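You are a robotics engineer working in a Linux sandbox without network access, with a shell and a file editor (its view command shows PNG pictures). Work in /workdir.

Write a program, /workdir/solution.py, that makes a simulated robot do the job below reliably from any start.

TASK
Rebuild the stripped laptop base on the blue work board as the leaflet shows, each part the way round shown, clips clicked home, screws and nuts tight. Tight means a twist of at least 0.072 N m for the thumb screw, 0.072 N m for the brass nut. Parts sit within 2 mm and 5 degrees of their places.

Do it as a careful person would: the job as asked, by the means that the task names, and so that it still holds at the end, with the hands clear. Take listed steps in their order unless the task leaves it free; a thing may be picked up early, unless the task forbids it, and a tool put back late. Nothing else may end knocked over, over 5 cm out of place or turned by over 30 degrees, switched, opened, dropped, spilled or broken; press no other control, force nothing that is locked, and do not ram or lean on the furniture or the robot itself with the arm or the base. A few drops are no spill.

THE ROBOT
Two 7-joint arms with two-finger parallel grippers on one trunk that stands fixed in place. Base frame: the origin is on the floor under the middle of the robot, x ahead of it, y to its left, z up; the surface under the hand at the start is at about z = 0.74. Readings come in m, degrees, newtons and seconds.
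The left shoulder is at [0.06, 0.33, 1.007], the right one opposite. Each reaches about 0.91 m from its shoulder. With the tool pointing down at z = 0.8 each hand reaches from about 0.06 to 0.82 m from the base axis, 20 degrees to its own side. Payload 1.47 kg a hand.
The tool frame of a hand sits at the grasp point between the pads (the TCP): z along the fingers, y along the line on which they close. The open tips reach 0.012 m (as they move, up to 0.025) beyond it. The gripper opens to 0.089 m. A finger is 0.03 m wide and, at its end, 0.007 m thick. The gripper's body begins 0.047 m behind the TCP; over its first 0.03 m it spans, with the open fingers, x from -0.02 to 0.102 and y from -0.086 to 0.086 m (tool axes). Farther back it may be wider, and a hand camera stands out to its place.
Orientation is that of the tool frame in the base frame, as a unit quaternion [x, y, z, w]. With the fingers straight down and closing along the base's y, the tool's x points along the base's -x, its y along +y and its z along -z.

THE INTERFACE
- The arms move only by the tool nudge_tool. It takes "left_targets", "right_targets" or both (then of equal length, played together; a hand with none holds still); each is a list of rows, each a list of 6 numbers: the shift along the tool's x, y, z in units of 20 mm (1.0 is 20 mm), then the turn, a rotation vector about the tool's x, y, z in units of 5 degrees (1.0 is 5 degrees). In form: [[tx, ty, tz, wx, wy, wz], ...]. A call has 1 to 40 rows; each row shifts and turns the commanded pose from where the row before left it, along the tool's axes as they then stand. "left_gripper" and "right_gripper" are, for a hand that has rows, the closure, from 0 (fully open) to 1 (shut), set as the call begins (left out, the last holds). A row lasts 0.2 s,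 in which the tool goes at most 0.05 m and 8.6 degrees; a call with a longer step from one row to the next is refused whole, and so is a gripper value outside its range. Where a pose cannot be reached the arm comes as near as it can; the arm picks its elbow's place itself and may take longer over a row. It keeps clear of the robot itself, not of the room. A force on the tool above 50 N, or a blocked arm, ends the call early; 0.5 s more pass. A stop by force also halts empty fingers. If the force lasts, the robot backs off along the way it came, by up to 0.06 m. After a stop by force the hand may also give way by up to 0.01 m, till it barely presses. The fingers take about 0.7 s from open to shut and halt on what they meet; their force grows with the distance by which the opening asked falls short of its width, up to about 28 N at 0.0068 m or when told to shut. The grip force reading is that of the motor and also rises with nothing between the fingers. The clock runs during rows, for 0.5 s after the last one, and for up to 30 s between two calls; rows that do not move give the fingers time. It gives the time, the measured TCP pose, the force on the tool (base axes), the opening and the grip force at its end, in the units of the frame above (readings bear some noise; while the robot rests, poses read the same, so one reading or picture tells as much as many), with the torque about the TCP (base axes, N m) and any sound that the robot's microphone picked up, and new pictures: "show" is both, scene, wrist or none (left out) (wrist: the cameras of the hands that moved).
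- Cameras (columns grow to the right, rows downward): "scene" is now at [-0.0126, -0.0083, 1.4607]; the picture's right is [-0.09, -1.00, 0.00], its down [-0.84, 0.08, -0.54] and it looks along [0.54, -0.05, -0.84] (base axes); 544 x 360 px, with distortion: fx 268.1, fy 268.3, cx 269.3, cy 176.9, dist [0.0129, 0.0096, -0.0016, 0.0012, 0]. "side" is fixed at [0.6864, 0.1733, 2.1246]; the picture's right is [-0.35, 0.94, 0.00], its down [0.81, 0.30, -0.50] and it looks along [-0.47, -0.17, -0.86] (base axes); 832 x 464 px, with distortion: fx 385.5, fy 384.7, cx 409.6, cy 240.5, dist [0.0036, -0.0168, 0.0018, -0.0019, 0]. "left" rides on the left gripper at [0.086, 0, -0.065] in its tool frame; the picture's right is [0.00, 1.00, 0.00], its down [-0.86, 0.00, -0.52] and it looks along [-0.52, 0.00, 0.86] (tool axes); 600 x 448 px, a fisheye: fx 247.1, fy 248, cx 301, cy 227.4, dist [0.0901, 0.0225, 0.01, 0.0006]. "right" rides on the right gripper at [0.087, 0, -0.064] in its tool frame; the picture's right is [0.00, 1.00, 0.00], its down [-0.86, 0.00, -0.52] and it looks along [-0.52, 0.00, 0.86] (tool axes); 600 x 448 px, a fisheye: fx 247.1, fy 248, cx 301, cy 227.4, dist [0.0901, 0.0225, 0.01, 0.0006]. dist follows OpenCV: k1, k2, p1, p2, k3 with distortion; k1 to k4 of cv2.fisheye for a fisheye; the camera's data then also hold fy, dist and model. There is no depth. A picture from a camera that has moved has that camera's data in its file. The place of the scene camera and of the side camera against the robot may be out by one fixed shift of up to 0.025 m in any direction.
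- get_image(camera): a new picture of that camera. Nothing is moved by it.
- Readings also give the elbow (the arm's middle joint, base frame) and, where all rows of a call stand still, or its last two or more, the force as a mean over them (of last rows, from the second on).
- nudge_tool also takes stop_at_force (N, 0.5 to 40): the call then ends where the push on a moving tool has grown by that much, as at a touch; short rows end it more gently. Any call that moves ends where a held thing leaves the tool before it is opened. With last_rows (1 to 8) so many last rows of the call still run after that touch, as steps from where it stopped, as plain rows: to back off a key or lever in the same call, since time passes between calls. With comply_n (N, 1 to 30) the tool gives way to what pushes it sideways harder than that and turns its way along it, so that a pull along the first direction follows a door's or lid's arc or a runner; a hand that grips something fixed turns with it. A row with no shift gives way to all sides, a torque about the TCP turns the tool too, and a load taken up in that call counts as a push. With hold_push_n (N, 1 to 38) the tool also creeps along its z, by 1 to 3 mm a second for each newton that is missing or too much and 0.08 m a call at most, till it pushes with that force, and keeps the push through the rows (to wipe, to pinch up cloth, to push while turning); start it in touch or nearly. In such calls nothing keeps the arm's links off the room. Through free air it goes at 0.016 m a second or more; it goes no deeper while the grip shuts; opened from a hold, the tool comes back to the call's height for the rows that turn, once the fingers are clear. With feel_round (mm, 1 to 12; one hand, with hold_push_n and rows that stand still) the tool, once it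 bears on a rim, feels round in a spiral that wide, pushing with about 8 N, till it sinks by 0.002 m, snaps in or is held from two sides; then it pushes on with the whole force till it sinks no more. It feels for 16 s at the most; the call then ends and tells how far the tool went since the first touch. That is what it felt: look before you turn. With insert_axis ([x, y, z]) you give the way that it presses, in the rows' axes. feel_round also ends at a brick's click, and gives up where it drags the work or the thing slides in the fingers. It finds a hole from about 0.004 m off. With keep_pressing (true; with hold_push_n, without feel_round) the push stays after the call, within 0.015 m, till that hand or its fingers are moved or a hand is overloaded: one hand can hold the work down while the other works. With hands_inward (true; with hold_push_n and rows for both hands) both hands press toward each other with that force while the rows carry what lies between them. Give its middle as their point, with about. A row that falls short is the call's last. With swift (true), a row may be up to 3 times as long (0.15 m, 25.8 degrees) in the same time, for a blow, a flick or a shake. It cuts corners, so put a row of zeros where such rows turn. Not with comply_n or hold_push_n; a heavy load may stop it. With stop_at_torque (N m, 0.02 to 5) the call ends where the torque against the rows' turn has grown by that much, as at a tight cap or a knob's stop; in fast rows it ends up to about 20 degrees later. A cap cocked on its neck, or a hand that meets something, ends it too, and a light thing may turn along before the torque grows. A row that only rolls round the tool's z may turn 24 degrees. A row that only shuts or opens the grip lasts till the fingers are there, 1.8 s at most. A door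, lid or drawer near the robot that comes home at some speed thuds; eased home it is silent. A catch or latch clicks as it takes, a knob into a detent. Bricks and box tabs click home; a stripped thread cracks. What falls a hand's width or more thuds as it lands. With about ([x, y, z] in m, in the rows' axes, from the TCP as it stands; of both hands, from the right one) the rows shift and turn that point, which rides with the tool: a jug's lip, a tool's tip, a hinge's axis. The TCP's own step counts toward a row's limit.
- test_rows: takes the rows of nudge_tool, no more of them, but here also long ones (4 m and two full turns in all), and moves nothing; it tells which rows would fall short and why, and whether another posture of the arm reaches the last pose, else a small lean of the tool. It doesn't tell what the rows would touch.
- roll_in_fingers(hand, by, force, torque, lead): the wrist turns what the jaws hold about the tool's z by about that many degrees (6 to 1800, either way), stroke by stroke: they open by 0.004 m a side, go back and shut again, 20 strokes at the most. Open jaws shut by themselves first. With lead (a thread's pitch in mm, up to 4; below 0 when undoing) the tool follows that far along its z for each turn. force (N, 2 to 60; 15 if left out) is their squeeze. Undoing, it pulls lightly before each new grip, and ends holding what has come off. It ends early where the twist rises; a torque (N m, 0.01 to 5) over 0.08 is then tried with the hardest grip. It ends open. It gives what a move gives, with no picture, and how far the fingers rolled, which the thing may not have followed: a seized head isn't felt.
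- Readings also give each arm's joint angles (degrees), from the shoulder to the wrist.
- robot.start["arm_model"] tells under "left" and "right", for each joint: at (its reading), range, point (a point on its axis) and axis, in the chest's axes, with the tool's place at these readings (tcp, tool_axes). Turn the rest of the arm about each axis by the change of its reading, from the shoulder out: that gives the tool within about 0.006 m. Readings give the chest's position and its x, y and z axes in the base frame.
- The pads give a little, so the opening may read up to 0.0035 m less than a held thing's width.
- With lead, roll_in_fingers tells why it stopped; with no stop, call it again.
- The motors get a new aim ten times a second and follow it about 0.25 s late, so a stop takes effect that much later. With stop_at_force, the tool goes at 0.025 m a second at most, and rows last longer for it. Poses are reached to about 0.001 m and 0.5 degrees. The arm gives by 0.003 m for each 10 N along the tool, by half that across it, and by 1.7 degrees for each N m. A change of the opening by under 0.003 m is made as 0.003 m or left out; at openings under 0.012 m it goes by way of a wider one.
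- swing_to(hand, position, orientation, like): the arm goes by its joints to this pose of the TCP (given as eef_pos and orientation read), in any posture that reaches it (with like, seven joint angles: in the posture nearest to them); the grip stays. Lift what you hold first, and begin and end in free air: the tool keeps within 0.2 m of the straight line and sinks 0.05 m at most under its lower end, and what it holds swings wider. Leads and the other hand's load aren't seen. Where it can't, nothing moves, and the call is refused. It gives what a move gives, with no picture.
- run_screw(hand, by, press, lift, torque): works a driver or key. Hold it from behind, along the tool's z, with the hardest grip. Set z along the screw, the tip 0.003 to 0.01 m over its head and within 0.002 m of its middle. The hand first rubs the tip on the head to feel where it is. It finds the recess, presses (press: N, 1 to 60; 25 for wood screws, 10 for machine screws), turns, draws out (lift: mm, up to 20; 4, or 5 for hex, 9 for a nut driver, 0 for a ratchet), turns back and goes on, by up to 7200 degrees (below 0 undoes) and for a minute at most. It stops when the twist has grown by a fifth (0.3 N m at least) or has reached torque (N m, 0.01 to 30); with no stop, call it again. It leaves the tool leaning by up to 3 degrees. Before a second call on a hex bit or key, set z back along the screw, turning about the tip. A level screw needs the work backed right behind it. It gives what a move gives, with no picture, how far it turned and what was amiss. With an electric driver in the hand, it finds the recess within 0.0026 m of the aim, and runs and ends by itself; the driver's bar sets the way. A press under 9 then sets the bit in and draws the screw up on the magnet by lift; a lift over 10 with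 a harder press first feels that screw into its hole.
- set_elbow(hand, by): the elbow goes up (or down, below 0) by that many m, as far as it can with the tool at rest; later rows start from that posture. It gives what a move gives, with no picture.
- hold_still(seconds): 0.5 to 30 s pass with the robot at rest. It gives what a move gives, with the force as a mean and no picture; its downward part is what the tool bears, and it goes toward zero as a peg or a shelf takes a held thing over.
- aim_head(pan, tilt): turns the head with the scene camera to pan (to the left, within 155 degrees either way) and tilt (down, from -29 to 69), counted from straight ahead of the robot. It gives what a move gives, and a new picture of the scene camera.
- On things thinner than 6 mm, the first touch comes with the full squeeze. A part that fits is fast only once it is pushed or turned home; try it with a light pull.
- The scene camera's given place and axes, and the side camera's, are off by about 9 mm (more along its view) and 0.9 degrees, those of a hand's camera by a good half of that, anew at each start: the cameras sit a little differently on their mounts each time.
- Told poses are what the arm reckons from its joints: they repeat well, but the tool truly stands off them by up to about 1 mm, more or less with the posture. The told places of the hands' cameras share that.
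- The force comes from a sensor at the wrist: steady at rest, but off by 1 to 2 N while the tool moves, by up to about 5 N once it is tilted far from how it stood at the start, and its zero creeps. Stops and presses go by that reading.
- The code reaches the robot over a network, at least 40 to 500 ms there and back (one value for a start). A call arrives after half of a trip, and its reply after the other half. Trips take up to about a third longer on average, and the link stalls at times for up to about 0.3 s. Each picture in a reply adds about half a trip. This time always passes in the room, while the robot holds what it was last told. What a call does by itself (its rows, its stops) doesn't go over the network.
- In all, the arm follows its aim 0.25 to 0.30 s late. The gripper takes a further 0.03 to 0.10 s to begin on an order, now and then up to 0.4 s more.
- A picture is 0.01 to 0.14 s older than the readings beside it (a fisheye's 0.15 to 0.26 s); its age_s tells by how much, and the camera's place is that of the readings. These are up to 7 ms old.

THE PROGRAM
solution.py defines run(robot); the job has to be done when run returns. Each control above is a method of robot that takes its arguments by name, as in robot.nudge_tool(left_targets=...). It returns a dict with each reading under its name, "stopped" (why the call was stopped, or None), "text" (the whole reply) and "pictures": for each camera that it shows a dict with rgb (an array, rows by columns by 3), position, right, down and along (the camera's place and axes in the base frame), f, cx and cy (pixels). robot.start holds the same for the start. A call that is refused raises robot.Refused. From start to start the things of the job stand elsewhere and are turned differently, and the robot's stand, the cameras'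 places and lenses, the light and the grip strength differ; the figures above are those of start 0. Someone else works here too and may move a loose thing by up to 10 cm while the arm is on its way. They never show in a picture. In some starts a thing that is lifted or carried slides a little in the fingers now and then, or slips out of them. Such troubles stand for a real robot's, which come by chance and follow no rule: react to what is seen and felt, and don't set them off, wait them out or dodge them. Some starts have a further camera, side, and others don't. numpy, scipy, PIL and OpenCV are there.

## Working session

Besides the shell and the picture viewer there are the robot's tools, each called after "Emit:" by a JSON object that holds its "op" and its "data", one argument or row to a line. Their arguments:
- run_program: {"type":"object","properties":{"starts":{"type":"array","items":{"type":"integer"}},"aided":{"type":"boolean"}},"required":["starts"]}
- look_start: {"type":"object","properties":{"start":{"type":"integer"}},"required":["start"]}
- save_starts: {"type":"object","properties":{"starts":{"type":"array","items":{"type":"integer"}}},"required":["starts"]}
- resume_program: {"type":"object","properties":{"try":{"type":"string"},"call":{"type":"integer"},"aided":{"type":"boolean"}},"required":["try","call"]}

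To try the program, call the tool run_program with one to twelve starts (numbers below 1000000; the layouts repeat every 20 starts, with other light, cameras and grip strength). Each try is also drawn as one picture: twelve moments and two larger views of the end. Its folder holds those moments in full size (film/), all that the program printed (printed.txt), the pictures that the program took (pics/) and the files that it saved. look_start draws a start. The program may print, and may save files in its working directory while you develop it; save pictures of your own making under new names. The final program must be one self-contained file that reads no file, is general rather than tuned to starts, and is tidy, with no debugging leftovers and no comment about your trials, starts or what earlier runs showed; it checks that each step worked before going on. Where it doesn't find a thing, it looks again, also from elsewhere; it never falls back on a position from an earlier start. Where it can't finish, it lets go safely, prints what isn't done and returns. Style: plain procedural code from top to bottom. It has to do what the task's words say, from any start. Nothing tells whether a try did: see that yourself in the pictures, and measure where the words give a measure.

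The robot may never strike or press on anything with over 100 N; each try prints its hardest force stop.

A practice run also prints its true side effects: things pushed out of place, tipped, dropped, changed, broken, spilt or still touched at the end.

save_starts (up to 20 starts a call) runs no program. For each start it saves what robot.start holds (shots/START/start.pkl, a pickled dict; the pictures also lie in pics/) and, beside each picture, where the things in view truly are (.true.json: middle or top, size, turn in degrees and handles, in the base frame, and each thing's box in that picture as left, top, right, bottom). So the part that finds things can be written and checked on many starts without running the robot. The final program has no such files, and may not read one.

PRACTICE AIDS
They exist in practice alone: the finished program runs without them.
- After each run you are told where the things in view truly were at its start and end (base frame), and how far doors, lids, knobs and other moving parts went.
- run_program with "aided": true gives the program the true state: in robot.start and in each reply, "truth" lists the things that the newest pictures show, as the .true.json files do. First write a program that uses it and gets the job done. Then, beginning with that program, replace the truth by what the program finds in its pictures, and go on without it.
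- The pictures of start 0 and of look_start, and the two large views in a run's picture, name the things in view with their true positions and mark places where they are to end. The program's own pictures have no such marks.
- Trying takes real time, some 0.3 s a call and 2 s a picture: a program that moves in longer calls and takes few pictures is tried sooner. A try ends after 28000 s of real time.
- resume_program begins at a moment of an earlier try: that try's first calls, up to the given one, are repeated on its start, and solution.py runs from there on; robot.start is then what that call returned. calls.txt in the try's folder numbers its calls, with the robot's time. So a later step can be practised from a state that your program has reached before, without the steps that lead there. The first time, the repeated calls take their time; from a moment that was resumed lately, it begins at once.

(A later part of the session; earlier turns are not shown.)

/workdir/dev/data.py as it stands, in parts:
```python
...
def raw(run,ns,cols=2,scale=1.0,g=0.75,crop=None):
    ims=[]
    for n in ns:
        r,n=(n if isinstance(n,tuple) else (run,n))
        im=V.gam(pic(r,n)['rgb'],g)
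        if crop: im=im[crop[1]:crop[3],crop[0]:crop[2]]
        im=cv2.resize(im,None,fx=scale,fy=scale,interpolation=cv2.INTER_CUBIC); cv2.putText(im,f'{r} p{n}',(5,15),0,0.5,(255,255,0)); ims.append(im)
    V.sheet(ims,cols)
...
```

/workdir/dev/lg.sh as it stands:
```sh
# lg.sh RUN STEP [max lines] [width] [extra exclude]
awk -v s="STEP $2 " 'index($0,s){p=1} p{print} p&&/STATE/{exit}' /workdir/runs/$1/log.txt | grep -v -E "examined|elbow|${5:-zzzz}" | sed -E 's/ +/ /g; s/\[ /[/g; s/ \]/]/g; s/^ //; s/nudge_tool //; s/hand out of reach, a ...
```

```bash
cd /workdir/dev; grep -E "STEP|STATE|DROPPED|LOST|found|CHECK|FAILED" ../runs/014_start134/log.txt | sed -E 's/ +/ /g' | cut -c1-170 | head -70; cat > t.py <<'E'
from data import *
raw('014_start135',[107,144,145,157],cols=2,scale=1.0)
E
python t.py
```

```text
 44 p022 71.2 found mainboard [[ 608.2 -269.86 761.07] r[-0.1 0.3 -0.1]] 4.61
 44 p022 71.2 found battery [[641.61 311.78 747.52] r[0.3 1.5 0.2]] 3.85
 44 p022 71.2 found drive [[560.5 236.79 745.16] r[ 1.3 -1.7 0.2]] 5.19
 44 p022 71.2 found fan [[ 460.93 -434.77 745.02] r[ 7.2 4.4 -59.3]] 5.34
 44 p022 71.2 found heat sink [[ 450.26 -239.35 756.06] r[ 12.3 -2. 150.6]] 4.75
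 44 p022 71.2 found foam [[401.84 316.41 747.16] r[-0. -1.8 0.2]] 5.48
 44 p022 71.2 found memory [[385.04 138.72 756.06] r[-0.4 2. 0. ]] 4.69
 44 p022 71.2 found memory [[385.95 36.87 753.88] r[-0.5 -2.4 -0. ]] 4.46
 44 p022 71.2 found port card [[474.85 226.19 756.29] r[-1.2 0.9 1.5]] 4.29
 44 p022 71.2 found switch card [[467.42 366.25 755.89] r[-0.8 1. -0.6]] 4.68
 44 p022 71.2 found processor [[385.24 -51.68 754.51] r[ 1. -0.2 -0.3]] 5.52
 44 p022 71.2 found radio card [[ 385.34 -117.87 754.93] r[ 0.9 0.2 -0.3]] 4.32
 44 p022 71.2 found cell [[391.78 220.14 757.69] r[ 5.2 14.1 105.6]] 5.91
 44 p022 71.2 found speaker [[391.11 411.19 747.32] r[ -0.6 -0.5 127.7]] 5.19
 44 p022 71.2 found speaker [[525.62 314.4 748.16] r[ -0.5 0.6 -16.7]] 4.93
 44 p022 71.2 found nut [[ 328.75 -367.09 740.02] r[-1.7 0.5 0.5]] 6.16
 44 p022 71.2 found nut [[ 416.3 -295.14 747.69] r[-1.5 -0. 94. ]] 5.73
 44 p022 71.2 found jack [[329.16 320.15 739.45] r[ 3.8 1. -170. ]] 2.93
 44 p022 71.2 found sticker [[352.69 402.33 745.66] r[-0.5 -4. -0.1]] 5.12
 44 p022 71.2 found screw [[345.72 82.24 759.43] r[-73.8 161.6 8.4]] 3.26
 44 p022 71.2 found screw [[534.79 461.4 753.53] r[ 91.1 64.6 -76.4]] 3.15
 44 p022 71.2 found pad [[ 418.48 -204.61 745.56] r[ 1.2 -3.9 -178.9]] 3.43
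 44 p022 71.2 STATE stock real 457
 44 p022 71.2 STEP 7 mainboard
 56 p025 121.2 DROPPED mainboard [-66.69 -86.25 68.1 ]
 56 p025 121.2 LOST mainboard [[463.27 -32.14 787.41] r[-0.1 0.3 -0.1]] 71.40
 76 p034 142.2 found mainboard [[474.59 -48.51 760.88] r[-2.4 0.1 -0.2]] 3.25
 87 p037 156.0 DROPPED mainboard [-74.5 -78.25 72.98]
 87 p037 156.0 LOST mainboard [[455.46 -24.16 792.38] r[-0.2 -0.4 -0.3]] 71.40
 97 p042 165.0 found mainboard [[470.29 -38.62 760.72] r[-2.3 -1.3 -0.5]] 3.78
 108 p045 178.7 DROPPED mainboard [-83.1 -94.24 73.48]
 108 p045 178.7 LOST mainboard [[447.38 -40.07 793.33] r[-0.1 0.2 -0.6]] 71.40
 127 p052 199.6 CHECK mainboard [[ 0.38 0.17 -0. ] r[-0.1 0. -0. ]] 0.57 3.22 TRUE [-18. -58. 15.] yaw -90.0 tilt 0
 127 p052 199.6 STATE 7 real 747
 127 p052 199.6 STEP 10 processor
 139 p055 216.2 DROPPED processor [ -55.8 -122.45 62.25]
 139 p055 216.2 LOST processor [[ 484.1 -102.63 788.43] r[ 0.1 -0. -0.3]] 47.20
 149 p060 225.4 found processor [[458.83 -86.84 757.6 ] r[ 2.6 -24.4 6.5]] 5.05
 162 p063 247.2 DROPPED processor [ -17.34 -195.29 70.15]
 162 p063 247.2 LOST processor [[ 515.7 -176.25 794.27] r[-0.2 -0.1 7.1]] 47.20
 183 p070 274.7 CHECK processor [[-0.12 -0.35 0.42] r[1.8 1.5 0.1]] 0.75 5.43 TRUE [ -8. -92. 13.] yaw -90.0 tilt 0
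 183 p070 274.7 STATE 10 real 964
 183 p070 274.7 STEP 11 heat sink
 194 p073 292.1 DROPPED heat sink [-59.65 -80.81 72.77]
 194 p073 292.1 LOST heat sink [[481.16 -60.73 795.26] r[ 0. 0.1 150.9]] 17.90
 204 p078 301.5 found heat sink [[467.8 -86.87 766.32] r[-20.6 -23. 151.2]] 3.25
 215 p081 322.1 DROPPED heat sink [-53.66 -81.79 79.98]
 215 p081 322.1 LOST heat sink [[486.3 -61.17 802.76] r[ -0.1 -0.1 153.7]] 17.90
 225 p086 331.3 found heat sink [[464.96 -92.08 765.99] r[-17.3 -25.2 152.6]] 3.60
 236 p089 353.6 DROPPED heat sink [-50.07 -77.68 81.18]
 236 p089 353.6 LOST heat sink [[490.41 -57.22 803.86] r[ 0.3 -0.4 154.7]] 17.90
 246 p094 362.9 found heat sink [[476.87 -78.31 769.84] r[-12.2 -13.9 163.2]] 2.56
 257 p097 382.6 DROPPED heat sink [-52.26 -83.08 83.68]
 257 p097 382.6 LOST heat sink [[489.28 -63.07 806.17] r[ 0.2 0.2 161.4]] 17.90
 267 p102 391.6 found heat sink [[467.7 -87.5 766.3] r[-18.7 -21.6 151.7]] 2.82
 278 p105 412.9 DROPPED heat sink [-50.56 -80.88 80.68]
 278 p105 412.9 LOST heat sink [[490.23 -60.72 803.28] r[ 0.4 -0.1 153.8]] 17.90
 288 p108 426.4 LOST heat sink [[478.66 -76.05 804.22] r[ 2.9 -3. 92.6]] 0.00
 298 p111 439.8 LOST heat sink [[466.28 -88.5 803.22] r[-15.4 -11.8 94.4]] 0.00
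 317 p118 466.4 CHECK heat sink [[0.45 0.43 0.71] r[ 0.4 -1.6 -0.4]] 0.51 3.33 TRUE [ 35. -101. 12.] yaw -90.0 tilt 0
 317 p118 466.4 STATE 11 real 1780
 317 p118 466.4 STEP 14 memory
 328 p123 481.0 found memory [[413.99 39.7 755.17] r[ 0.2 -0.4 90.8]] 3.31
 340 p126 503.0 DROPPED memory [-25.45 30.74 62.31]
 340 p126 503.0 LOST memory [[514.98 51.35 787.24] r[ 0.1 -0.1 90.5]] 42.10
 351 p131 517.2 found memory [[495.61 55.91 757.18] r[-3.3 3.4 85.7]] 2.58
 364 p135 539.1 DROPPED memory [ -41.54 -147.98 62.72]
 364 p135 539.1 LOST memory [[ 498.23 -133.43 792.29] r[ 0. -0. 85.5]] 80.00
 375 p140 553.7 found memory [[491.12 -95.62 764.45] r[ 6.8 -6.5 -86.8]] 3.84
 497 p187 723.3 DROPPED memory [-37.69 58.02 61.48]
```

View /tmp/a.png

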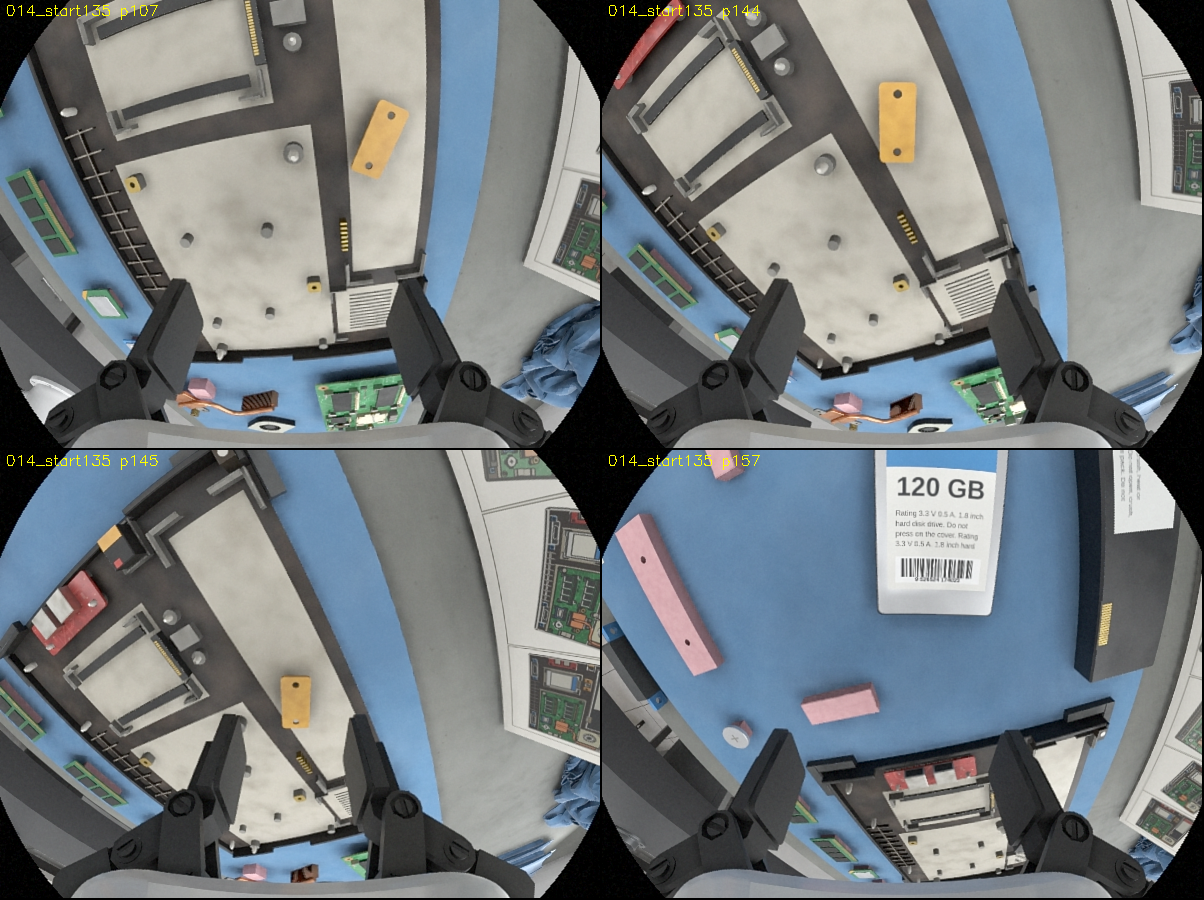

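```bash
cd /workdir/dev; sh lg.sh 014_start134 14 200 170 | sed -n '18,75p'; echo; sh lg.sh 014_start134 16 40 170
```

```text
364 p135 539.1 LOST memory [[498.23 -133.43 792.29] r[0. -0. 85.5]] 80.00
375 p140 553.7 found memory [[491.12 -95.62 764.45] r[6.8 -6.5 -86.8]] 3.84
377 p141 560.0 plan right put [[-0. -8. 25.47] r[-127.3 -127.3 0.]] 39 44.08 0.84
379 p142 562.9 plan right put [[0. -8. 25.47] r[127.3 127.3 0.]] 39 43.84 0.70
381 p142 567.8 down 4.75 [0.1 -0.29 -4.75] 38.60 [-0.8 -0.5 1.4]
384 p143 573.1 plan right move [[10. 0. 19.73] r[180. -0. -0.]] 77.00 46.80 0.81
386 p144 578.2 plan right move [[10. 0. 19.73] r[180. -0. -0.]] 77.00 28.87 0.64
388 p144 581.9 down 0.52 [-0.37 -0.77 -0.52] 76.80 [-0.9 0.1 3.]
389 p144 582.9 shut [[0.31 5.43 3.61] r[-1. 0.1 -0.1]] 61.20 [3. 0.1 6.9] 3.5
393 p145 589.5 plan right move [[-6. 0. 19.73] r[180. 0. 0.]] 77.00 30.17 0.87
395 p146 591.8 plan right move [[-6. 0. 19.73] r[180. -0. 0.]] 77.00 30.09 0.59
397 p146 595.4 down 0.77 [-0.15 -0.8 -0.77] 76.80 [-0.4 -0.1 0.9]
398 p146 596.4 shut [[0.15 0.59 0.7] r[-0.4 0.1 0.2]] 60.10 [-1.1 -0.7 3.2] 0.1
402 p147 601.7 plan right put [[-0. -8. 25.47] r[-127.3 -127.3 0.]] 39 43.80 0.86
404 p148 606.7 plan right put [[0. -8. 25.47] r[127.3 127.3 0.]] 39 42.44 0.70
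406 p148 611.2 down 2.78 [-0.22 -0.52 -2.78] 38.60 [-0.4 -0.5 1.1]
409 p149 616.5 plan right put [[0. -8. 25.47] r[127.3 127.3 0.]] 36 50.54 0.83
411 p150 619.9 plan right put [[0. -8. 25.47] r[-127.3 -127.3 -0.]] 36 50.71 0.75
413 p150 624.7 down 2.23 [-0.1 -0.15 -2.23] 35.50 [-0.2 -0.6 1.4]
416 p151 630.0 plan right put [[0. 8. 25.47] r[-127.3 -127.3 -0.]] 39 57.35 0.84
418 p152 632.8 plan right put [[0. 8. 25.47] r[-127.3 -127.3 0.]] 39 56.77 0.73
420 p152 637.2 down 4.93 [0.27 0.19 -4.93] 38.60 [-0.7 -0.4 0.8]
488 p185 712.0 plan left put [[0. -0. 25.47] r[-127.3 127.3 0.]] 39 0.15 0.85
490 p186 714.2 plan left put [[0. 0. 25.47] r[127.3 -127.3 -0.]] 39 0.04 0.77
492 p186 717.6 down -0.19 [0.09 -0.37 0.19] 38.60 [0.1 0. 0.4]
493 p186 718.6 shut [[0. 0.27 -0.29] r[-0.1 0.1 0.2]] 30.00 [0. -0.1 0.3] 20.7
494 p187 718.6 in hand [-0.14 0.03 -0.15] [0.12 0.55 0.27]
497 p187 723.3 DROPPED memory [-37.69 58.02 61.48]
497 p187 723.3 LOST memory [[502.73 78.55 787.02] r[-0.1 0.2 -0.3]] 42.10
499 p188 725.9 plan left put [[0. -0. 25.47] r[127.3 -127.3 0.]] 33.50 30.84 0.72
501 p189 728.7 plan left put [[0. 0. 25.47] r[-127.3 127.3 -0.]] 36 34.70 0.67
503 p189 733.1 down 1.12 [0.05 -0.32 -1.12] 35.50 [0.7 0.6 2.1]
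504 p189 734.1 shut [[-0.74 0.56 1.02] r[-0.3 -0.3 0.1]] 30.00 [1. 0.8 3.] 21.1
505 p190 734.1 in hand [-0.48 0.01 0.1] [-0.1 0.23 0.51]
510 p192 739.5 slip 0.12 0.12 [-0.42 -0.04 0.55] [-0.07 -0.11 -0.1]
510 p192 739.5 host mainboard [0.63 0.41 0.45] [0. -0.05 0.36] 0.50
511 p192 742.7 touch [[-0.06 -0.07 1.01] r[-0.2 -0.5 0.1]] [-0.1 -0.3 0.9] [0.06 -0.07 -0.01] 30.00
516 p194 746.9 host mainboard [-0.06 -0.18 -0.04] [0.02 -0.08 -0.08] 0.55
516 p194 746.9 CHECK memory [[-0.07 0.21 0.48] r[0.5 -0.9 -0.4]] 0.72 3.06 TRUE [6. -20. 14.] yaw -90.0 tilt 0
518 p194 754.2 !! heard: snap
518 p194 754.2 pressed 26 [-0.07 1.37 -0.03] [-1.7 1. 4.4]
519 p194 756.0 STATE 14 real 2705

519 p194 756.0 STEP 16 cell
521 p195 758.9 plan left put [[0. 3. 25.19] r[-127.3 127.3 0.]] 29 1.07 0.97
521 p195 758.9 UNWIND 0 [[-67.43 -0.85 -3.7] r[0.1 -0.1 1.]] [152. 26.8 -118.9 161.5 38.8 39.1 14.3]
525 p196 765.9 plan left put [[-0. 3. 25.19] r[-127.3 127.3 0.]] 29 1.00 0.68
527 p197 769.3 plan left put [[0. 3. 25.19] r[-127.3 127.3 -0.]] 29 0.34 0.72
529 p197 772.4 down 0.23 [0.28 0.01 -0.23] 28.90 [-0.1 0.2 -0.3]
531 p197 774.4 shut [[-0.2 -0.08 0.33] r[-0. -0.1 0.2]] 19.90 [-0.1 0.2 -0.1] 17.7
532 p198 774.4 in hand [-1.08 -0.07 0.49] [0.01 1.91 -0.01]
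535 p198 780.7 DROPPED cell [-34.45 -100.3 61.48]
535 p198 780.7 LOST cell [[508.77 -81.48 786.37] r[0.2 -0. 48.3]] 31.60
538 p199 790.6 plan right put [[0. 3. 25.19] r[-127.3 -127.3 0.]] 26 9.86 0.51
540 p200 794.7 plan right put [[0. 3. 25.19] r[-127.3 -127.3 -0.]] 26 53.58 0.74
542 p201 800.0 plan right put [[-0. 3. 25.19] r[127.3 127.3 0.]] 23.50 52.60 0.86
544 p201 806.0 down 11.00 [-0.57 -0.45 -11.] 23.80 [-1.1 -0.2 1.6]
548 p202 820.2 plan left put [[-0. 3. 25.19] r[-127.3 127.3 0.]] 26 58.56 0.90
550 p203 825.4 plan left put [[-0. 3. 25.19] r[-127.3 127.3 0.]] 23.50 46.80 0.48
552 p203 831.3 down 8.07 [0.54 0.35 -8.07] 24.20 [-0.6 0. 2.1]
554 p203 843.0 UNWIND 0 [[-135.51 -424.34 -86.67] r[0. 0.1 50.3]] [-132.4 33.5 108.3 137.4 -37. 60.3 -91.1]
558 p204 850.3 plan right put [[0. 3. 25.19] r[-127.3 -127.3 0.]] 29 66.93 0.91
560 p205 855.3 plan right put [[0. 3. 25.19] r[-127.3 -127.3 0.]] 26 62.32 0.79
562 p205 861.8 down 10.24 [0.65 0.65 -10.24] 26.50 [-1.9 -0.2 1.8]
566 p206 877.7 plan left put [[-0. 3. 25.19] r[-127.3 127.3 -0.]] 26 65.13 0.86
568 p207 882.9 plan left move [[0. 12. 25.79] r[-127.3 127.3 0.]] 26.11 45.26 0.39
570 p208 888.0 plan left move [[0. 12. 25.79] r[127.3 -127.3 -0.]] 23.61 40.82 0.62
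572 p208 894.2 down 0.62 [-0.01 -0.03 -0.62] 24.20 [-0.4 1.3 1.3]
574 p208 896.4 shut [[-1.1 1.07 3.72] r[0.1 -0.1 -0.1]] 11.30 [-0.2 2.6 6.6] 7.5
577 p208 907.6 UNWIND 1 [[-1.47 0.64 4.99] r[0.3 -0.2 0.]] [13.4 26.2 30.4 115.3 -19.4 43.5 19.5]
581 p209 911.7 plan left put [[-0. 3. 25.19] r[-127.3 127.3 -0.]] 23.50 66.38 0.91
583 p210 916.7 plan left move [[5. 8.66 25.79] r[-90. 155.9 0.]] 29.11 29.53 0.37
585 p211 920.9 plan left put [[0. 3. 25.19] r[127.3 -127.3 -0.]] 29 53.95 0.52
587 p211 927.2 down 3.48 [0.16 -0.52 -3.48] 29.60 [-0.7 0.8 1.8]
590 p212 936.4 plan left put [[-0. 3. 25.19] r[-127.3 127.3 0.]] 29 58.00 0.85
592 p213 940.9 plan left move [[-0. 12. 25.79] r[-127.3 127.3 -0.]] 23.61 48.46 0.53
594 p214 947.0 plan left put [[0. 3. 25.19] r[-127.3 127.3 -0.]] 29 59.31 0.59
596 p215 952.9 plan left put [[0. 3. 25.19] r[-127.3 127.3 0.]] 29 58.58 0.58
598 p215 959.1 down 10.58 [-0.06 -0.13 -10.58] 28.90 [-0.5 0.7 1.3]
608 p219 973.4 found cell [[528.27 -120.72 762.2] r[0. -9.5 88.5]] 1.56
608 p219 973.4 found cell [[383.87 -119.78 750.61] r[0.8 0.2 42.1]] 1.45
616 p223 982.5 found cell [[509.26 -119.73 765.72] r[20.5 6. -44.4]] 2.48
626 p228 1001.0 found cell [[706.89 -146.24 746.34] r[-1.6 -0.7 -29.4]] 1.88
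```

```bash
cd /workdir/dev; cat > t.py <<'E'
from data import *
raw('014_start134',[141,145,199,202],cols=2,scale=1.7,crop=(110,20,490,320))
E
python t.py; sh lg.sh 014_start125 17 60 170
```

```text
64 p029 126.5 STEP 17 radio card
66 p030 129.4 plan right put [[0. 0. 24.87] r[-180. 0. 0.]] 39 0.10 0.85
66 p030 129.4 UNWIND 0 [[-70.69 1.25 -1.81] r[0.3 0.1 -1.]] [111.3 -5. -66.6 150.2 -8.4 31.8 51.3]
70 p031 134.8 plan right put [[0. -0. 24.87] r[180. -0. -0.]] 39 0.03 0.63
72 p031 138.1 down 0.40 [0.48 -0.15 -0.4] 38.80 [-0.1 0.3 0.]
74 p031 140.6 shut [[-0.58 0.25 0.7] r[0.2 -0.3 -0.1]] 30.00 [0. 0.3 0.] 27.4
75 p032 140.6 in hand [-0.28 -0.08 0.45] [0.07 -0.84 0.1]
78 p032 145.1 DROPPED radio card [-116.61 -96.35 62.37]
78 p032 145.1 LOST radio card [[422.71 -25.89 787.13] r[0. 0.3 -0.6]] 42.00
80 p033 147.0 plan right put [[0. 0. 24.87] r[180. -0. 0.]] 39 44.72 0.80
82 p034 150.0 plan right put [[-0. -0. 24.87] r[-180. 0. -0.]] 33.50 45.46 0.74
84 p034 154.3 down 8.08 [-0.11 0.07 -8.08] 34.00 [-0.3 0.1 0.4]
87 p035 159.2 plan right put [[-0. 0. 24.87] r[-180. 0. 0.]] 39 55.86 0.79
89 p036 162.4 plan right put [[0. 0. 24.87] r[180. -0. 0.]] 39 52.88 0.71
91 p036 166.6 down 7.39 [0.31 0.4 -7.39] 38.80 [0.1 -0.4 0.3]
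94 p037 171.9 plan right put [[-0. 0. 24.89] r[-180. 0. 0.]] 33.50 59.77 0.79
96 p038 175.1 plan right put [[-0. 0. 25.08] r[-180. 0. -0.]] 33.50 59.69 0.69
98 p038 179.3 down 7.07 [-0.02 -0.48 -7.07] 34.00 [0.3 -0.3 0.7]
102 p039 190.1 plan left move [[0. 6. 25.71] r[-127.3 127.3 0.]] 36.00 65.00 0.87
104 p040 193.4 plan left move [[0. 6. 25.52] r[-127.3 127.3 0.]] 36.00 64.92 0.70
106 p040 197.8 down 6.31 [0.44 0.16 -6.31] 35.60 [-0.6 0.1 -0.1]
110 p041 209.5 plan right put [[-0. 0. 25.19] r[-180. 0. 0.]] 33.50 61.81 0.78
112 p042 212.7 plan right put [[-0. -0. 24.87] r[-180. 0. -0.]] 36 62.99 0.71
114 p042 217.0 down 6.04 [0.57 0.02 -6.04] 35.60 [0.2 -0.3 1.3]
117 p043 222.0 plan right put [[0. 0. 24.87] r[180. -0. -0.]] 33.50 36.32 0.81
119 p044 224.5 plan right put [[0. -0. 24.87] r[-180. 0. -0.]] 33.50 36.28 0.66
121 p044 227.9 down 7.71 [0.17 0.09 -7.71] 33.60 [0.3 -0.4 1.]
130 p048 236.0 found radio card [[384.84 -21.06 751.73] r[3.7 -1.2 -87.1]] 0.69
138 p052 243.8 found radio card [[385.3 -19.46 753.63] r[-1.5 2. -87.1]] 0.55
200 p081 315.2 plan right move [[15. 0. 25.47] r[180. -0. 0.]] 39.00 31.86 0.17
202 p082 318.3 moved? 0.23
204 p083 320.8 plan right move [[15. -0. 25.47] r[-180. 0. -0.]] 39.00 31.83 0.17
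208 p085 328.1 plan right move [[15. -0. 24.17] r[-180. 0. -0.]] 39.00 31.43 0.17
210 p086 330.9 moved? 0.19
212 p087 333.4 plan right move [[15. -0. 24.17] r[-180. 0. -0.]] 39.00 31.39 0.17
214 p088 336.5 plan right move [[15. 0. 24.17] r[180. 0. 0.]] 39.00 31.32 0.18
216 p088 340.4 down -0.51 [0.32 0.05 0.51] 38.80 [-0.1 0. -0.1]
218 p088 342.2 shut [[-0.22 -0.04 -0.41] r[-0.2 -0.3 -0.2]] 35.10 [0. -0.1 -0.1] 25.0
222 p089 348.5 plan right move [[15. -0. 24.17] r[-180. 0. -0.]] 36.00 39.11 0.17
224 p090 351.6 moved? 0.20
226 p091 354.1 plan right move [[15. -0. 24.17] r[-180. 0. -0.]] 36.00 39.11 0.18
228 p092 357.3 plan right put [[0. -0. 24.87] r[-180. 0. -0.]] 39 46.39 0.19
230 p093 360.5 plan right put [[0. 0. 24.87] r[180. -0. 0.]] 39 38.65 0.21
232 p093 364.9 down -0.49 [-0.29 0.3 0.49] 38.40 [-0.3 0. 0.]
234 p093 366.7 shut [[0.28 -0.2 -0.39] r[-0.2 -0. -0.2]] 34.90 [-0.1 0. 0.2] 24.5
238 p094 372.8 plan right move [[15. 0. 24.17] r[180. -0. 0.]] 36.00 39.10 0.17
240 p095 375.8 moved? 0.21
242 p096 378.3 plan right move [[15. 0. 24.17] r[180. 0. 0.]] 36.00 39.09 0.16
244 p097 381.4 plan right move [[15. -0. 24.17] r[-180. -0. 0.]] 36.00 39.03 0.18
246 p097 385.4 down -0.24 [0.18 0.6 0.24] 36.00 [-0.2 0.2 0.2]
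248 p097 387.8 shut [[-0.01 -0.28 0.16] r[0.2 0. 0.2]] 22.40 [-1. 0.1 1.2] 0.8
253 p098 400.4 plan left move [[15. 0. 25.45] r[0. -180. 0.]] 39.00 80.79 0.89
255 p099 403.4 plan left move [[15. -0. 24.43] r[-0. 180. 0.]] 39.00 80.75 0.59
257 p099 407.4 down 8.57 [-0.11 -0.09 -8.57] 38.80 [0. 0.1 0.8]
260 p100 412.3 plan left move [[0. -6. 25.25] r[-127.3 127.3 0.]] 36.00 87.72 0.85
262 p101 417.1 plan left move [[-0. -6. 25.61] r[-127.3 127.3 0.]] 36.00 86.30 0.67
264 p101 421.1 down 6.69 [-0.27 -0.47 -6.69] 36.40 [0.4 -0.3 0.6]
268 p102 434.3 plan right move [[15. 0. 25.06] r[180. -0. -0.]] 36.00 88.52 0.87
270 p103 437.2 plan right move [[15. 0. 24.81] r[180. -0. 0.]] 36.00 88.44 0.62
272 p103 441.2 down 9.37 [0.44 0.04 -9.37] 36.00 [-0.2 0.3 -0.1]
```

View /tmp/a.png

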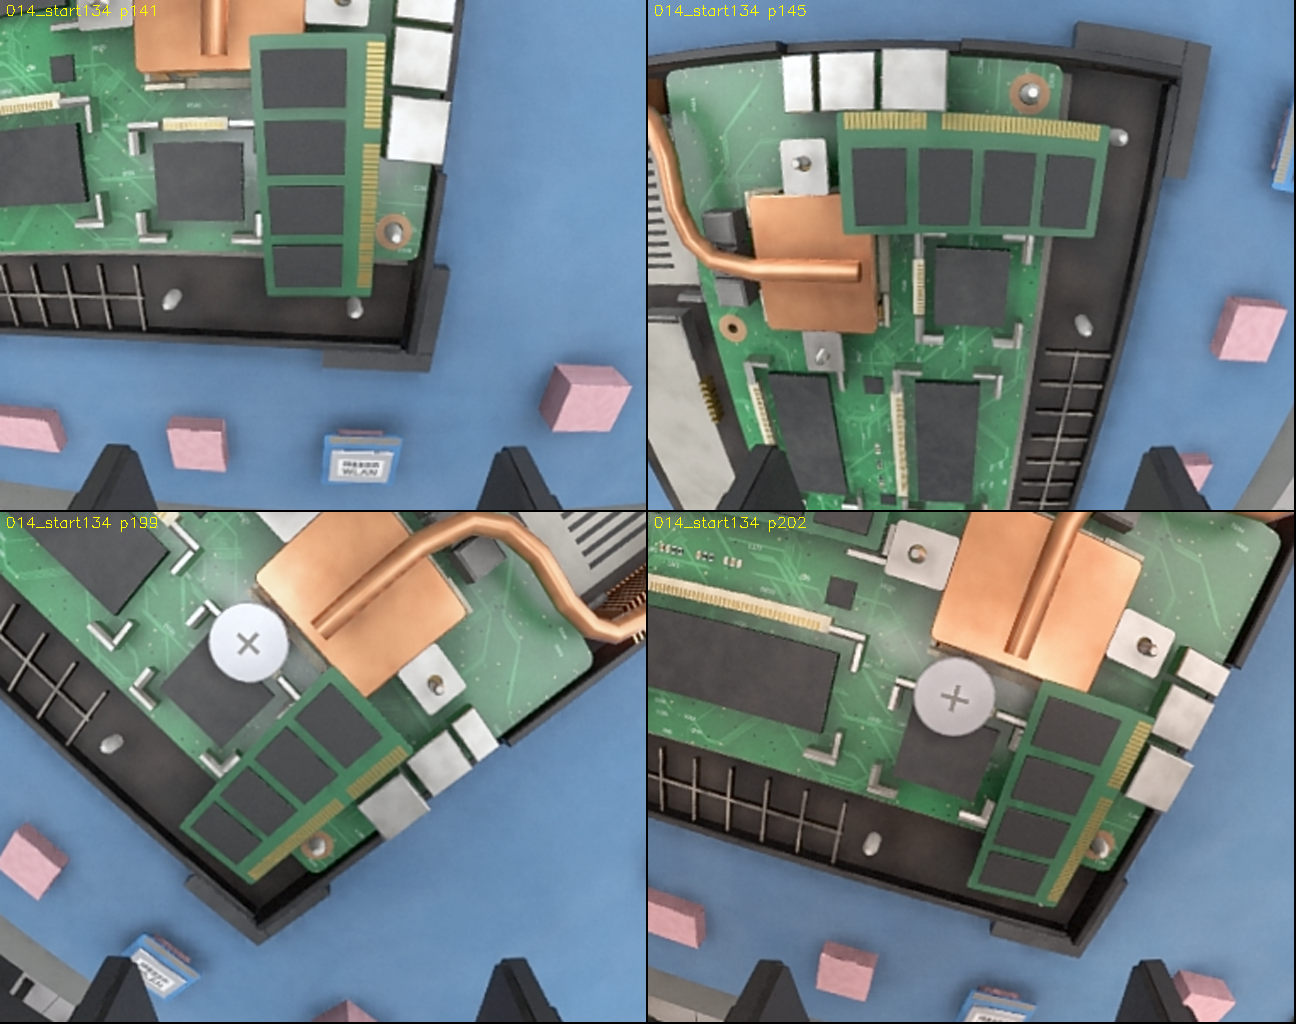

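```bash
cd /workdir/dev; sh lg.sh 014_start132 12 60 210 | sed -n '/touch/,$p' | tail -32; sh lg.sh 014_start136 9 90 190 | sed -n '/touch/,$p' | head -24; grep -h -o "heard:.*" ../runs/01[1-4]_*/replies.txt | sort | uniq -c
```

```text
296 p086 503.0 touch [[0.1 0.33 -3.42] r[0.2 0.3 -0.1]] [0.1 0.2 0.2] [-0.05 0.01 0.01] 11.20
297 p086 507.2 turned [[0.51 -0.25 1.16] r[0.3 -0.2 -104.9]] [2.7 1.3 2.5] [-0.07 -0.04 0.02]
298 p086 508.8 pulled [[0.11 -0.44 -1.74] r[0.2 0.1 -104.9]] [-0.9 1.8 -2.6]
303 p086 516.5 set None -1.71 4.00 [0.2 0.3 0.2] [14.6 34.4 22.9 102. -17.5 47.3 -108.4]
305 p086 523.5 stroke 49.57 [0.05 0.5 -0.01] 11.50 [0.3 1.1 0.3] [-0.08 0.02 0.]
307 p086 531.0 stroke 50.05 [-0.65 0.6 0.09] 11.90 [0.7 0.4 0.2] [-0.05 -0.03 -0.01]
309 p086 539.4 stroke 50.25 [-0.25 0.7 0.09] 11.90 [-1.1 0.3 0.] [-0.05 0.04 0.]
311 p086 547.7 stroke 50.25 [0.25 0.4 0.89] 11.20 [1.4 1. 2.] [-0.02 0.02 0.01]
313 p086 555.3 stroke 50.06 [-0.25 0.3 -0.11] 11.90 [0. 0.7 0.7] [-0.03 -0.03 0.01]
315 p086 562.7 stroke 49.95 [-0.55 0.4 0.29] 11.90 [0.1 0.5 0.3] [-0.07 0.04 0.02]
317 p086 570.2 stroke 50.17 [-0.35 0.4 -0.11] 11.90 [0.6 0.9 0.6] [-0.05 0.03 -0.01]
319 p086 577.6 stroke 50.05 [-0.25 0.4 -0.11] 11.20 [0.3 0.2 0.1] [-0.05 -0.01 0.03]
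321 p086 594.6 !! roll_in_fingers fingers rolled: 55.0 | strokes: 2 | stopped: the twist at the wrist rose to the torque asked for
321 p086 594.6 rolled 2079.67 [-0.15 0.4 -0.01] 18.70 [0.6 0.4 0.6] [33.2 31.7 1.5 102.6 -0.8 45.7 1.5]
323 p086 607.3 !! roll_in_fingers fingers rolled: 2.0 | strokes: 2 | stopped: the twist at the wrist rose to the torque asked for
323 p086 607.3 rolled 2079.67 [-0.25 0.1 0.29] 18.40 [0.3 0.3 0.] [26. 32.1 9.7 102.5 -7.2 46. -36.]
109 p040 242.2 touch [[-0.1 -0.16 2.09] r[-0.1 0.3 0.3]] [-0.7 -0.2 -0.2] [-0.01 -0.07 0.02] 12.50
110 p040 246.9 turned [[0.77 0.65 0.2] r[0.1 -0. -90.3]] [1.3 1. 2.6] [0. -0.11 0.03]
111 p040 248.8 pulled [[1.06 0.35 -0.11] r[0.1 0.4 -90.4]] [1.2 2.4 -3.7]
116 p040 258.5 set None -0.98 6.99 [0. -0.2 -0.2] [50.3 42.4 -39. 97.3 32.6 52.2 99.9]
118 p040 266.1 stroke 49.80 [0.17 0.13 -0.08] 12.50 [-1.2 0.4 -0.3] [-0.03 -0.09 0.02]
120 p040 274.3 stroke 50.04 [-0.03 0.23 -0.08] 12.50 [-0.4 0.2 0.1] [0.01 -0.04 0.]
122 p040 282.3 stroke 49.76 [-0.13 0.43 -0.08] 11.90 [-0.7 0.4 0.] [0.02 -0.02 0.]
124 p040 290.6 stroke 49.62 [-0.33 0.13 -0.18] 12.50 [-0.4 0.5 -0.3] [-0.04 -0.03 0.01]
126 p040 299.2 !! stopped in row 14 (right hand): the held thing left the tool; 
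126 p040 299.2 stroke 49.75 [0.67 -0.87 2.72] 9.20 [-0.3 -0.3 0.9] [0.02 -0.11 0.01]
128 p040 304.6 !! roll_in_fingers fingers rolled: 0.0 | strokes: 0 | stopped: the grip shut on nothing
128 p040 304.6 rolled 1301.03 [0.17 0.13 1.92] 0.00 [0.1 0. 1.2] [28.9 35.1 -12.4 98.6 9.2 47.3 -25.9]
130 p040 311.4 stroke 50.03 [0.47 0.43 0.12] 11.60 [-1.2 -1.1 -0.2] [0.14 0. 0.]
132 p040 319.4 stroke 49.83 [0.17 -0.17 1.12] 10.60 [-1.3 -0.2 2.8] [-0.02 -0.06 0.01]
134 p040 324.5 !! roll_in_fingers fingers rolled: 0.0 | strokes: 0 | stopped: the jaws are shut, and hold nothing
134 p040 324.5 rolled 1821.17 [0.37 -0.37 1.32] 0.00 [-0.8 -0.1 0.1] [35.6 36.3 -20.6 98.5 16.5 48.1 19.5]
136 p040 329.1 !! stopped in row 1 (right hand): the held thing left the tool; 
136 p040 329.1 stroke 310.19 [0.87 0.93 1.72] 9.60 [0.2 0.5 2.3] [-0.04 -0.15 0.02]
138 p040 334.3 !! roll_in_fingers fingers rolled: 0.0 | strokes: 0 | stopped: the jaws are shut, and hold nothing
138 p040 334.3 rolled 1820.98 [0.07 -0.47 1.12] 0.00 [-0.4 0.1 0.1] [25.7 34.8 -8.8 98.7 7.1 47.1 -24.4]
140 p040 340.7 stroke 49.39 [0.47 0.13 0.92] 9.20 [-0.5 1.4 1.8] [-0.04 -0.05 0.01]
142 p040 345.9 !! roll_in_fingers fingers rolled: 0.0 | strokes: 0 | stopped: the jaws are shut, and hold nothing
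142 p040 345.9 rolled 2081.59 [-0.03 -0.17 1.12] 0.00 [-0.6 0.3 -0.1] [33. 35.7 -17.2 98.8 12.9 47.4 22.1]
144 p040 353.3 stroke 49.78 [0.37 0.43 0.62] 10.90 [-0.3 -0.2 2.3] [0.08 -0.03 0.01]
      1 heard: pop
     55 heard: snap
      2 heard: thud
```

```bash
cd /workdir/dev; sh lg.sh 014_start122 2 90 170 | cut -c1-150 | head -70; sh lg.sh 014_start132 10 40 150;  grep -n -B3 -A3 "above 50\|overload" ../runs/014_start128/log.txt | cut -c1-220 | head -20
```

```text
64 p029 145.7 STEP 2 speaker
66 p030 152.4 plan left hand over [[-13.1 0. -6.77] r[0. 90. -0.]] 79.00 0.10 0.44
68 p031 156.0 moved? 0.22
70 p032 159.9 plan left hand over [[-13.1 -0. -6.77] r[-0. 90. 0.]] 79.00 0.08 0.53
80 p037 173.4 found speaker [[633.39 428.06 747.88] r[73.6 72.5 -66.9]] 0.92
88 p041 190.4 found speaker [[633.39 426.21 748.98] r[73.8 74.1 -67.3]] 1.65
90 p042 203.7 UNWIND 0 [[-89.26 -92.04 0.32] r[-0.2 0.2 24.8]] [123.5 26.4 -112. 143. 31.2 51.9 93.]
150 p070 332.2 plan left hand over [[-13.1 -0. -6.77] r[-0. 90. 0.]] 79.00 0.08 0.54
152 p071 335.8 moved? 0.22
154 p072 340.3 plan left hand over [[-13.1 0. -6.77] r[0. 90. -0.]] 79.00 0.09 0.50
158 p074 348.3 plan left hand over [[-13.1 -0. -6.77] r[-0. 90. 0.]] 79.00 0.09 0.46
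160 p075 351.9 plan left hand over [[-13.1 0. -6.77] r[0. 90. -0.]] 79.00 0.00 0.28
162 p075 357.5 down -0.28 [-0.25 0.11 0.28] 78.80 [-0.3 -0.5 0.8]
163 p075 359.4 shut [[0.25 -0.21 -0.18] r[-0.2 -0. -0.1]] 70.00 [-0.2 -0.6 0.9] 27.6
164 p076 359.4 in hand [-2.97 -0.03 -0.72] [-0.1 -1.83 0.04]
168 p077 369.3 offered [8.08 -0.7 -0.12] 0.48 [[-46.82 -0.88 -37.62] r[-0.3 1.2 0.]]
170 p078 371.3 offered [8.14 -0.6 -0.13] 0.49 [[0.06 -0.38 -22.93] r[0. 0.3 -0.]]
172 p078 375.1 down 3.00 [0.1 0.39 -3.] 56.00 [0.1 0.2 0.]
177 p078 387.0 laid [0.09 -1.02 -0.57] [0.1 -0.3 1.2]
189 p083 401.6 found speaker [[591.57 286.73 755.53] r[-57.8 74.6 58.5]] 4.01
191 p084 418.4 plan left hand over [[-13.1 0. -6.77] r[0. 90. -0.]] 79.00 0.09 0.67
193 p085 421.3 plan left hand over [[-13.1 0. -6.77] r[0. 90. -0.]] 79.00 0.00 0.72
195 p085 425.9 down -0.24 [0.08 0.19 0.24] 78.80 [-0.7 -0.5 1.]
196 p085 427.8 shut [[0.12 -0.25 0.16] r[0.1 -0.1 0.]] 70.00 [-0.3 -0.9 1.2] 27.2
197 p086 427.8 in hand [-0.28 0.03 -0.07] [-0.53 0.06 0.49]
201 p087 441.4 offered [0.55 -0.37 -0.83] 0.86 [[-45.38 0.61 -30.06] r[-0.1 0.2 -0.2]]
203 p088 443.5 offered [-0.27 -0.52 -0.97] 0.80 [[-0.07 0.29 -21.62] r[-0.1 0.7 -0.2]]
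205 p088 446.9 down 0.48 [0.11 0.74 -0.48] 56.00 [0.2 0.7 -0.9]
206 p088 448.6 shut [[-0.03 -0.14 0.42] r[0. 0.1 0.1]] 48.00 [-0.3 0.2 -0.6] 27.8
207 p089 448.6 in hand [-0.51 0.16 0.8] [-0.04 -0.18 0.25]
212 p089 457.8 !! swing_to stopped: it found no way there; nothing moved
213 p089 459.7 !! right OOR: row 5 (row 5: joint 1 at its end ; short by 0.002 m and 7.0 degrees)
215 p089 466.6 UNWIND 1 [[-0.11 -1.25 0.34] r[0.1 0. -0.]] [100.1 -75.2 -91.9 121.3 -78.3 80.8 -32.6]
219 p089 474.9 laid [0.17 -0.44 0.76] [0.1 0.1 -1.]
223 p090 481.7 plan right put [[0. 0. 30.99] r[127.3 127.3 0.]] 25 0.86 0.90
225 p091 484.9 plan right put [[-0. 0. 30.99] r[127.3 127.3 0.]] 25 0.84 0.86
227 p091 489.6 down 0.27 [0.45 0.07 -0.27] 24.80 [0.8 0.6 -0.9]
228 p091 490.8 shut [[-0.28 -0.23 0.27] r[-0.2 0.1 0.2]] 15.90 [0.6 0.5 -0.8] 20.8
229 p092 490.8 in hand [-0.15 0.05 -0.07] [-0.26 -0.51 0.1]
234 p094 499.5 slip 0.09 0.09 [-0.47 0.03 0.44] [-0.09 -0.49 0.09]
234 p094 499.5 host base [-1.28 -0.54 0.26] [-0.05 -0.04 -0.14] 0.62
235 p094 503.8 touch [[0.11 0.3 0.37] r[-0. 0. -0.2]] [0.2 0.3 0.2] [-0.06 0.11 0.03] 15.90
240 p096 509.3 host base [0.08 0.22 0.1] [-0.03 -0.06 0.01] 0.61
240 p096 509.3 CHECK speaker [[0.27 0.52 0.26] r[0.3 0.5 0.]] 0.80 4.06 TRUE [-89. -99. 6.] yaw -90.0 tilt 0
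240 p096 509.3 STATE 2 real 1663
64 p029 125.3 STEP 10 processor
67 p030 133.2 plan left put [[0. 0. 23.83] r[127.3 -127.3 -0.]] 44 0.17 0.87
69 p031 135.5 plan left put [[-0. -0. 23.83] r[-127.3 127.3 -0.]] 44 0.10 0.79
71 p031 139.0 down 0.03 [0.19 0.24 -0.03] 43.90 [-0.1 0.1 -0.1]
73 p031 141.0 shut [[-0.29 -0.13 1.43] r[-0.1 -0.1 0.1]] 34.90 [0. -0.1 0.1] 27.6
74 p032 141.0 in hand [-0.15 -0.19 -0.24] [-0.37 0.33 -0.04]
76 p032 144.7 !! stopped in row 9 (left hand): the held thing left the tool; 
76 p032 144.7 LOST processor [[533.04 31.58 799.74] r[-0. -0.1 -0.3]] 27.40
78 p033 148.8 plan left put [[0. 0. 23.83] r[127.3 -127.3 0.]] 44 40.26 0.85
80 p034 152.1 plan left put [[0. -0. 23.83] r[-127.3 127.3 0.]] 44 39.01 0.76
82 p034 156.8 down -0.13 [-0.2 -0.02 0.13] 43.90 [0.4 0.1 0.1]
84 p034 160.1 !! stopped in row 1 (left hand): the held thing left the tool; 
84 p034 160.1 shut [[-0.61 -3.12 4.46] r[0.3 0.1 -0.1]] 27.40 [-1.1 -0.1 3.3] 0.0
88 p035 166.4 plan left put [[0. 0. 23.83] r[-127.3 127.3 0.]] 41 44.57 0.84
90 p036 169.7 plan left put [[0. -0. 23.83] r[-127.3 127.3 -0.]] 41 44.56 0.79
92 p036 174.3 down 0.21 [-0.54 -0.25 -0.21] 40.70 [0.1 0.2 0.4]
94 p036 177.6 shut [[1.17 -0.34 1.9] r[-0.3 0.3 0.1]] 34.90 [-2.3 2.9 5.5] 27.3
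95 p037 177.6 in hand [-1.71 -0.1 0.22] [-0.28 0.76 -0.01]
96 p037 178.8 LOST processor [[543.55 38.49 764.16] r[0.1 -0.1 -8.9]] 26.30
96 p037 178.8 LOST processor [[543.55 38.49 764.16] r[0.1 -0.1 -8.9]] 26.30
98 p038 181.3 plan left put [[-0. 0. 23.83] r[127.3 -127.3 -0.]] 41 43.23 0.84
100 p039 184.8 plan left put [[0. -0. 23.83] r[127.3 -127.3 -0.]] 41 44.20 0.75
102 p039 189.1 down 0.18 [-0.45 -0.6 -0.18] 40.70 [-0.1 0. 0.]
104 p039 194.8 shut [[0.08 -2.91 4.67] r[0.3 0.2 -0.3]] 27.70 [-11.7 5.2 13.1] 15.2
108 p040 202.3 plan left put [[-0. 0. 23.83] r[127.3 -127.3 0.]] 38.50 54.42 0.85
110 p041 205.8 plan left put [[0. 0. 23.83] r[-127.3 127.3 0.]] 38.50 53.90 0.71
112 p041 210.7 down 2.73 [0.31 -0.24 -2.73] 38.90 [-0.5 1.2 1.8]
115 p042 216.1 plan left move [[-0. 15. 25.13] r[127.3 -127.3 0.]] 44.00 62.62 0.82
117 p043 219.4 plan left move [[0. 15. 25.13] r[127.3 -127.3 0.]] 44.00 62.32 0.74
119 p043 224.1 down -0.02 [0.16 -0.3 0.02] 43.60 [-0.2 0.1 -0.1]
121 p043 226.1 shut [[-0.23 0.52 0.38] r[-0.1 0.2 0.1]] 34.90 [-0.2 0.1 0.] 27.4
122 p044 226.1 in hand [0.08 -0.05 -0.19] [-0.06 0.34 0.44]
124 p044 229.9 !! stopped in row 8 (left hand): the held thing left the tool; 
124 p044 229.9 LOST processor [[470.21 -130.68 787.4] r[-0.1 -0. -31.8]] 26.60
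126 p045 231.7 plan left move [[-0. -6. 23.83] r[-127.3 127.3 0.]] 41.00 29.08 0.83
128 p046 233.9 plan left move [[-0. -6. 25.19] r[-127.3 127.3 -0.]] 41.00 28.98 0.71
130 p046 237.4 down -0.38 [-0.09 0.02 0.38] 40.70 [0. 0.4 0.1]
132 p046 239.9 shut [[-0.32 -0.15 0.32] r[-0. 0. -0.1]] 34.90 [0.1 0.1 0.] 26.7
133 p047 239.9 in hand [-0.42 -0.18 0.18] [-0.05 2.59 0.11]
136 p047 245.7 laid [-0.26 0.43 -0.55] [-0.1 0.3 -0.1]
```

```bash
cd /workdir/runs; grep -h -A1 -i "torque\|twist" 01[2-4]_*/log.txt | grep -v "^--" | grep -A1 "nudge_tool" | sed -E 's/ +/ /g' | cut -c1-200 | head -30; grep -l "heard: pop\|heard: thud" 01*/replies.txt;  grep -h -B2 -A2 "heard: pop\|heard: thud" 01*/log.txt | sed -E 's/ +/ /g' | cut -c1-200; grep -n -i "force" 014_start128/log.txt | cut -c1-250 | head
```

```text
 775 p275 1716.9 !! nudge_tool stopped in row 17 (right hand): the torque grew by the amount asked; the commanded pose is now the measured one
 775 p275 1716.9 turned [[0.66 0.63 1.99] r[ -0.5 -0.4 -148.8]] [-1.2 -1.3 1.2] [ 0.04 -0.21 -0.02]
 827 p288 1821.0 !! nudge_tool stopped in row 14 (right hand): the torque grew by the amount asked; the commanded pose is now the measured one
 827 p288 1821.0 turned [[-1.03 -2.22 0.35] r[ -0.2 0.3 172.5]] [-1.4 -0.9 1.9] [ 0.08 -0.15 0. ]
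--
 124 p039 314.0 !! nudge_tool stopped in row 5 (right hand): the torque grew by the amount asked; the commanded pose is now the measured one
 124 p039 314.0 stroke 277.87 [ 1.05 -0.33 0.06] 12.10 [ 0.6 -0.8 1.3] [ 0.04 -0.05 -0.02]
--
 154 p047 389.1 !! nudge_tool stopped in row 4 (left hand): the torque grew by the amount asked; the commanded pose is now the measured one
 154 p047 389.1 stroke 304.93 [ 0.23 -0.77 0.29] 12.10 [0.6 0.2 0.1] [-0.11 -0.04 -0.04]
--
 199 p059 511.2 !! nudge_tool stopped in row 8 (right hand): the torque grew by the amount asked; the commanded pose is now the measured one
 199 p059 511.2 stroke 208.76 [ 0.2 -0.39 0.97] 11.20 [-0.6 -0.5 0.3] [-0.06 -0.01 -0.04]
--
 192 p066 398.5 !! nudge_tool stopped in row 10 (right hand): the torque grew by the amount asked; the commanded pose is now the measured one
 192 p066 398.5 stroke 156.93 [ 0.12 -0.39 -0.2 ] 11.90 [0.5 0.3 0.2] [-0.03 0.01 -0.02]
011_start1/replies.txt
012_start2/replies.txt
012_start9/replies.txt
 27 p009 45.8 STATE 0 real 181
 27 p009 45.8 STEP 1 speaker
 28 p009 49.1 !! nudge_tool heard: pop
 30 p010 51.7 examined speaker 1 -2.53 [[387. 305.05 760.33] r[-140.9 110.8 -0.4]] level -2.54 [[387.12 305.11 760.33] r[-141.4 111.3 -0. ]] [-2.6, -2.6, -2.5]
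 38 p014 61.5 found speaker [[464.02 297.5 747.22] r[ -0.7 0.2 -74.8]] 5.40
--
 600 p286 987.6 shut [[0.11 0.44 0.7 ] r[-0.1 -0.1 -0.1]] 11.50 [ 0.7 -0.1 0.1] 18.3
 601 p287 987.6 in hand [-0.09 0.25 0.33] [-0. 0.24 -0. ] 0.56
 602 p287 988.6 !! nudge_tool heard: thud | stopped in row 1 (right hand): the held thing left the tool; the commanded pose is now the measured one
 605 p287 995.0 LOST screw [[429.82 -31.27 873.57] r[ 35.1 34.6 -84.3]] 4.60
 605 p287 995.0 LOST screw [[429.82 -31.27 873.57] r[ 35.1 34.6 -84.3]] 4.60
--
 348 p140 661.0 shut [[ 0.25 -0.36 0.43] r[-0. -0.1 -0.2]] 12.00 [ 0.6 -0.8 -0.4] 23.6
 349 p141 661.0 in hand [-0.67 0. 0.5 ] [ 0.02 -0.02 -0. ] 0.63
 354 p141 670.7 !! nudge_tool heard: thud | stopped in row 5 (left hand): the held thing left the tool; the commanded pose is now the measured one
 354 p141 670.7 LOST screw [[448.99 15.02 859. ] r[-38.9 21.5 121.6]] 4.80
 356 p142 673.9 examined screw 1 -0.83 [[447.54 18.08 755.82] r[-38.4 21.8 121.4]] level -0.81 [[445.42 20.5 754.81] r[ -0. 0. 126.4]] [np.float64(-1.4), np.float64(-1.0), np.float64(-0.9)]
160: 244 p085  458.3    !! nudge_tool heard: snap | stops so far: 1, the hardest at 50 N | stopped in row 12 (left hand): the force on the tool passed its limit at 50 N (the readings are from after the stop); the commanded pose is now the measured on
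```

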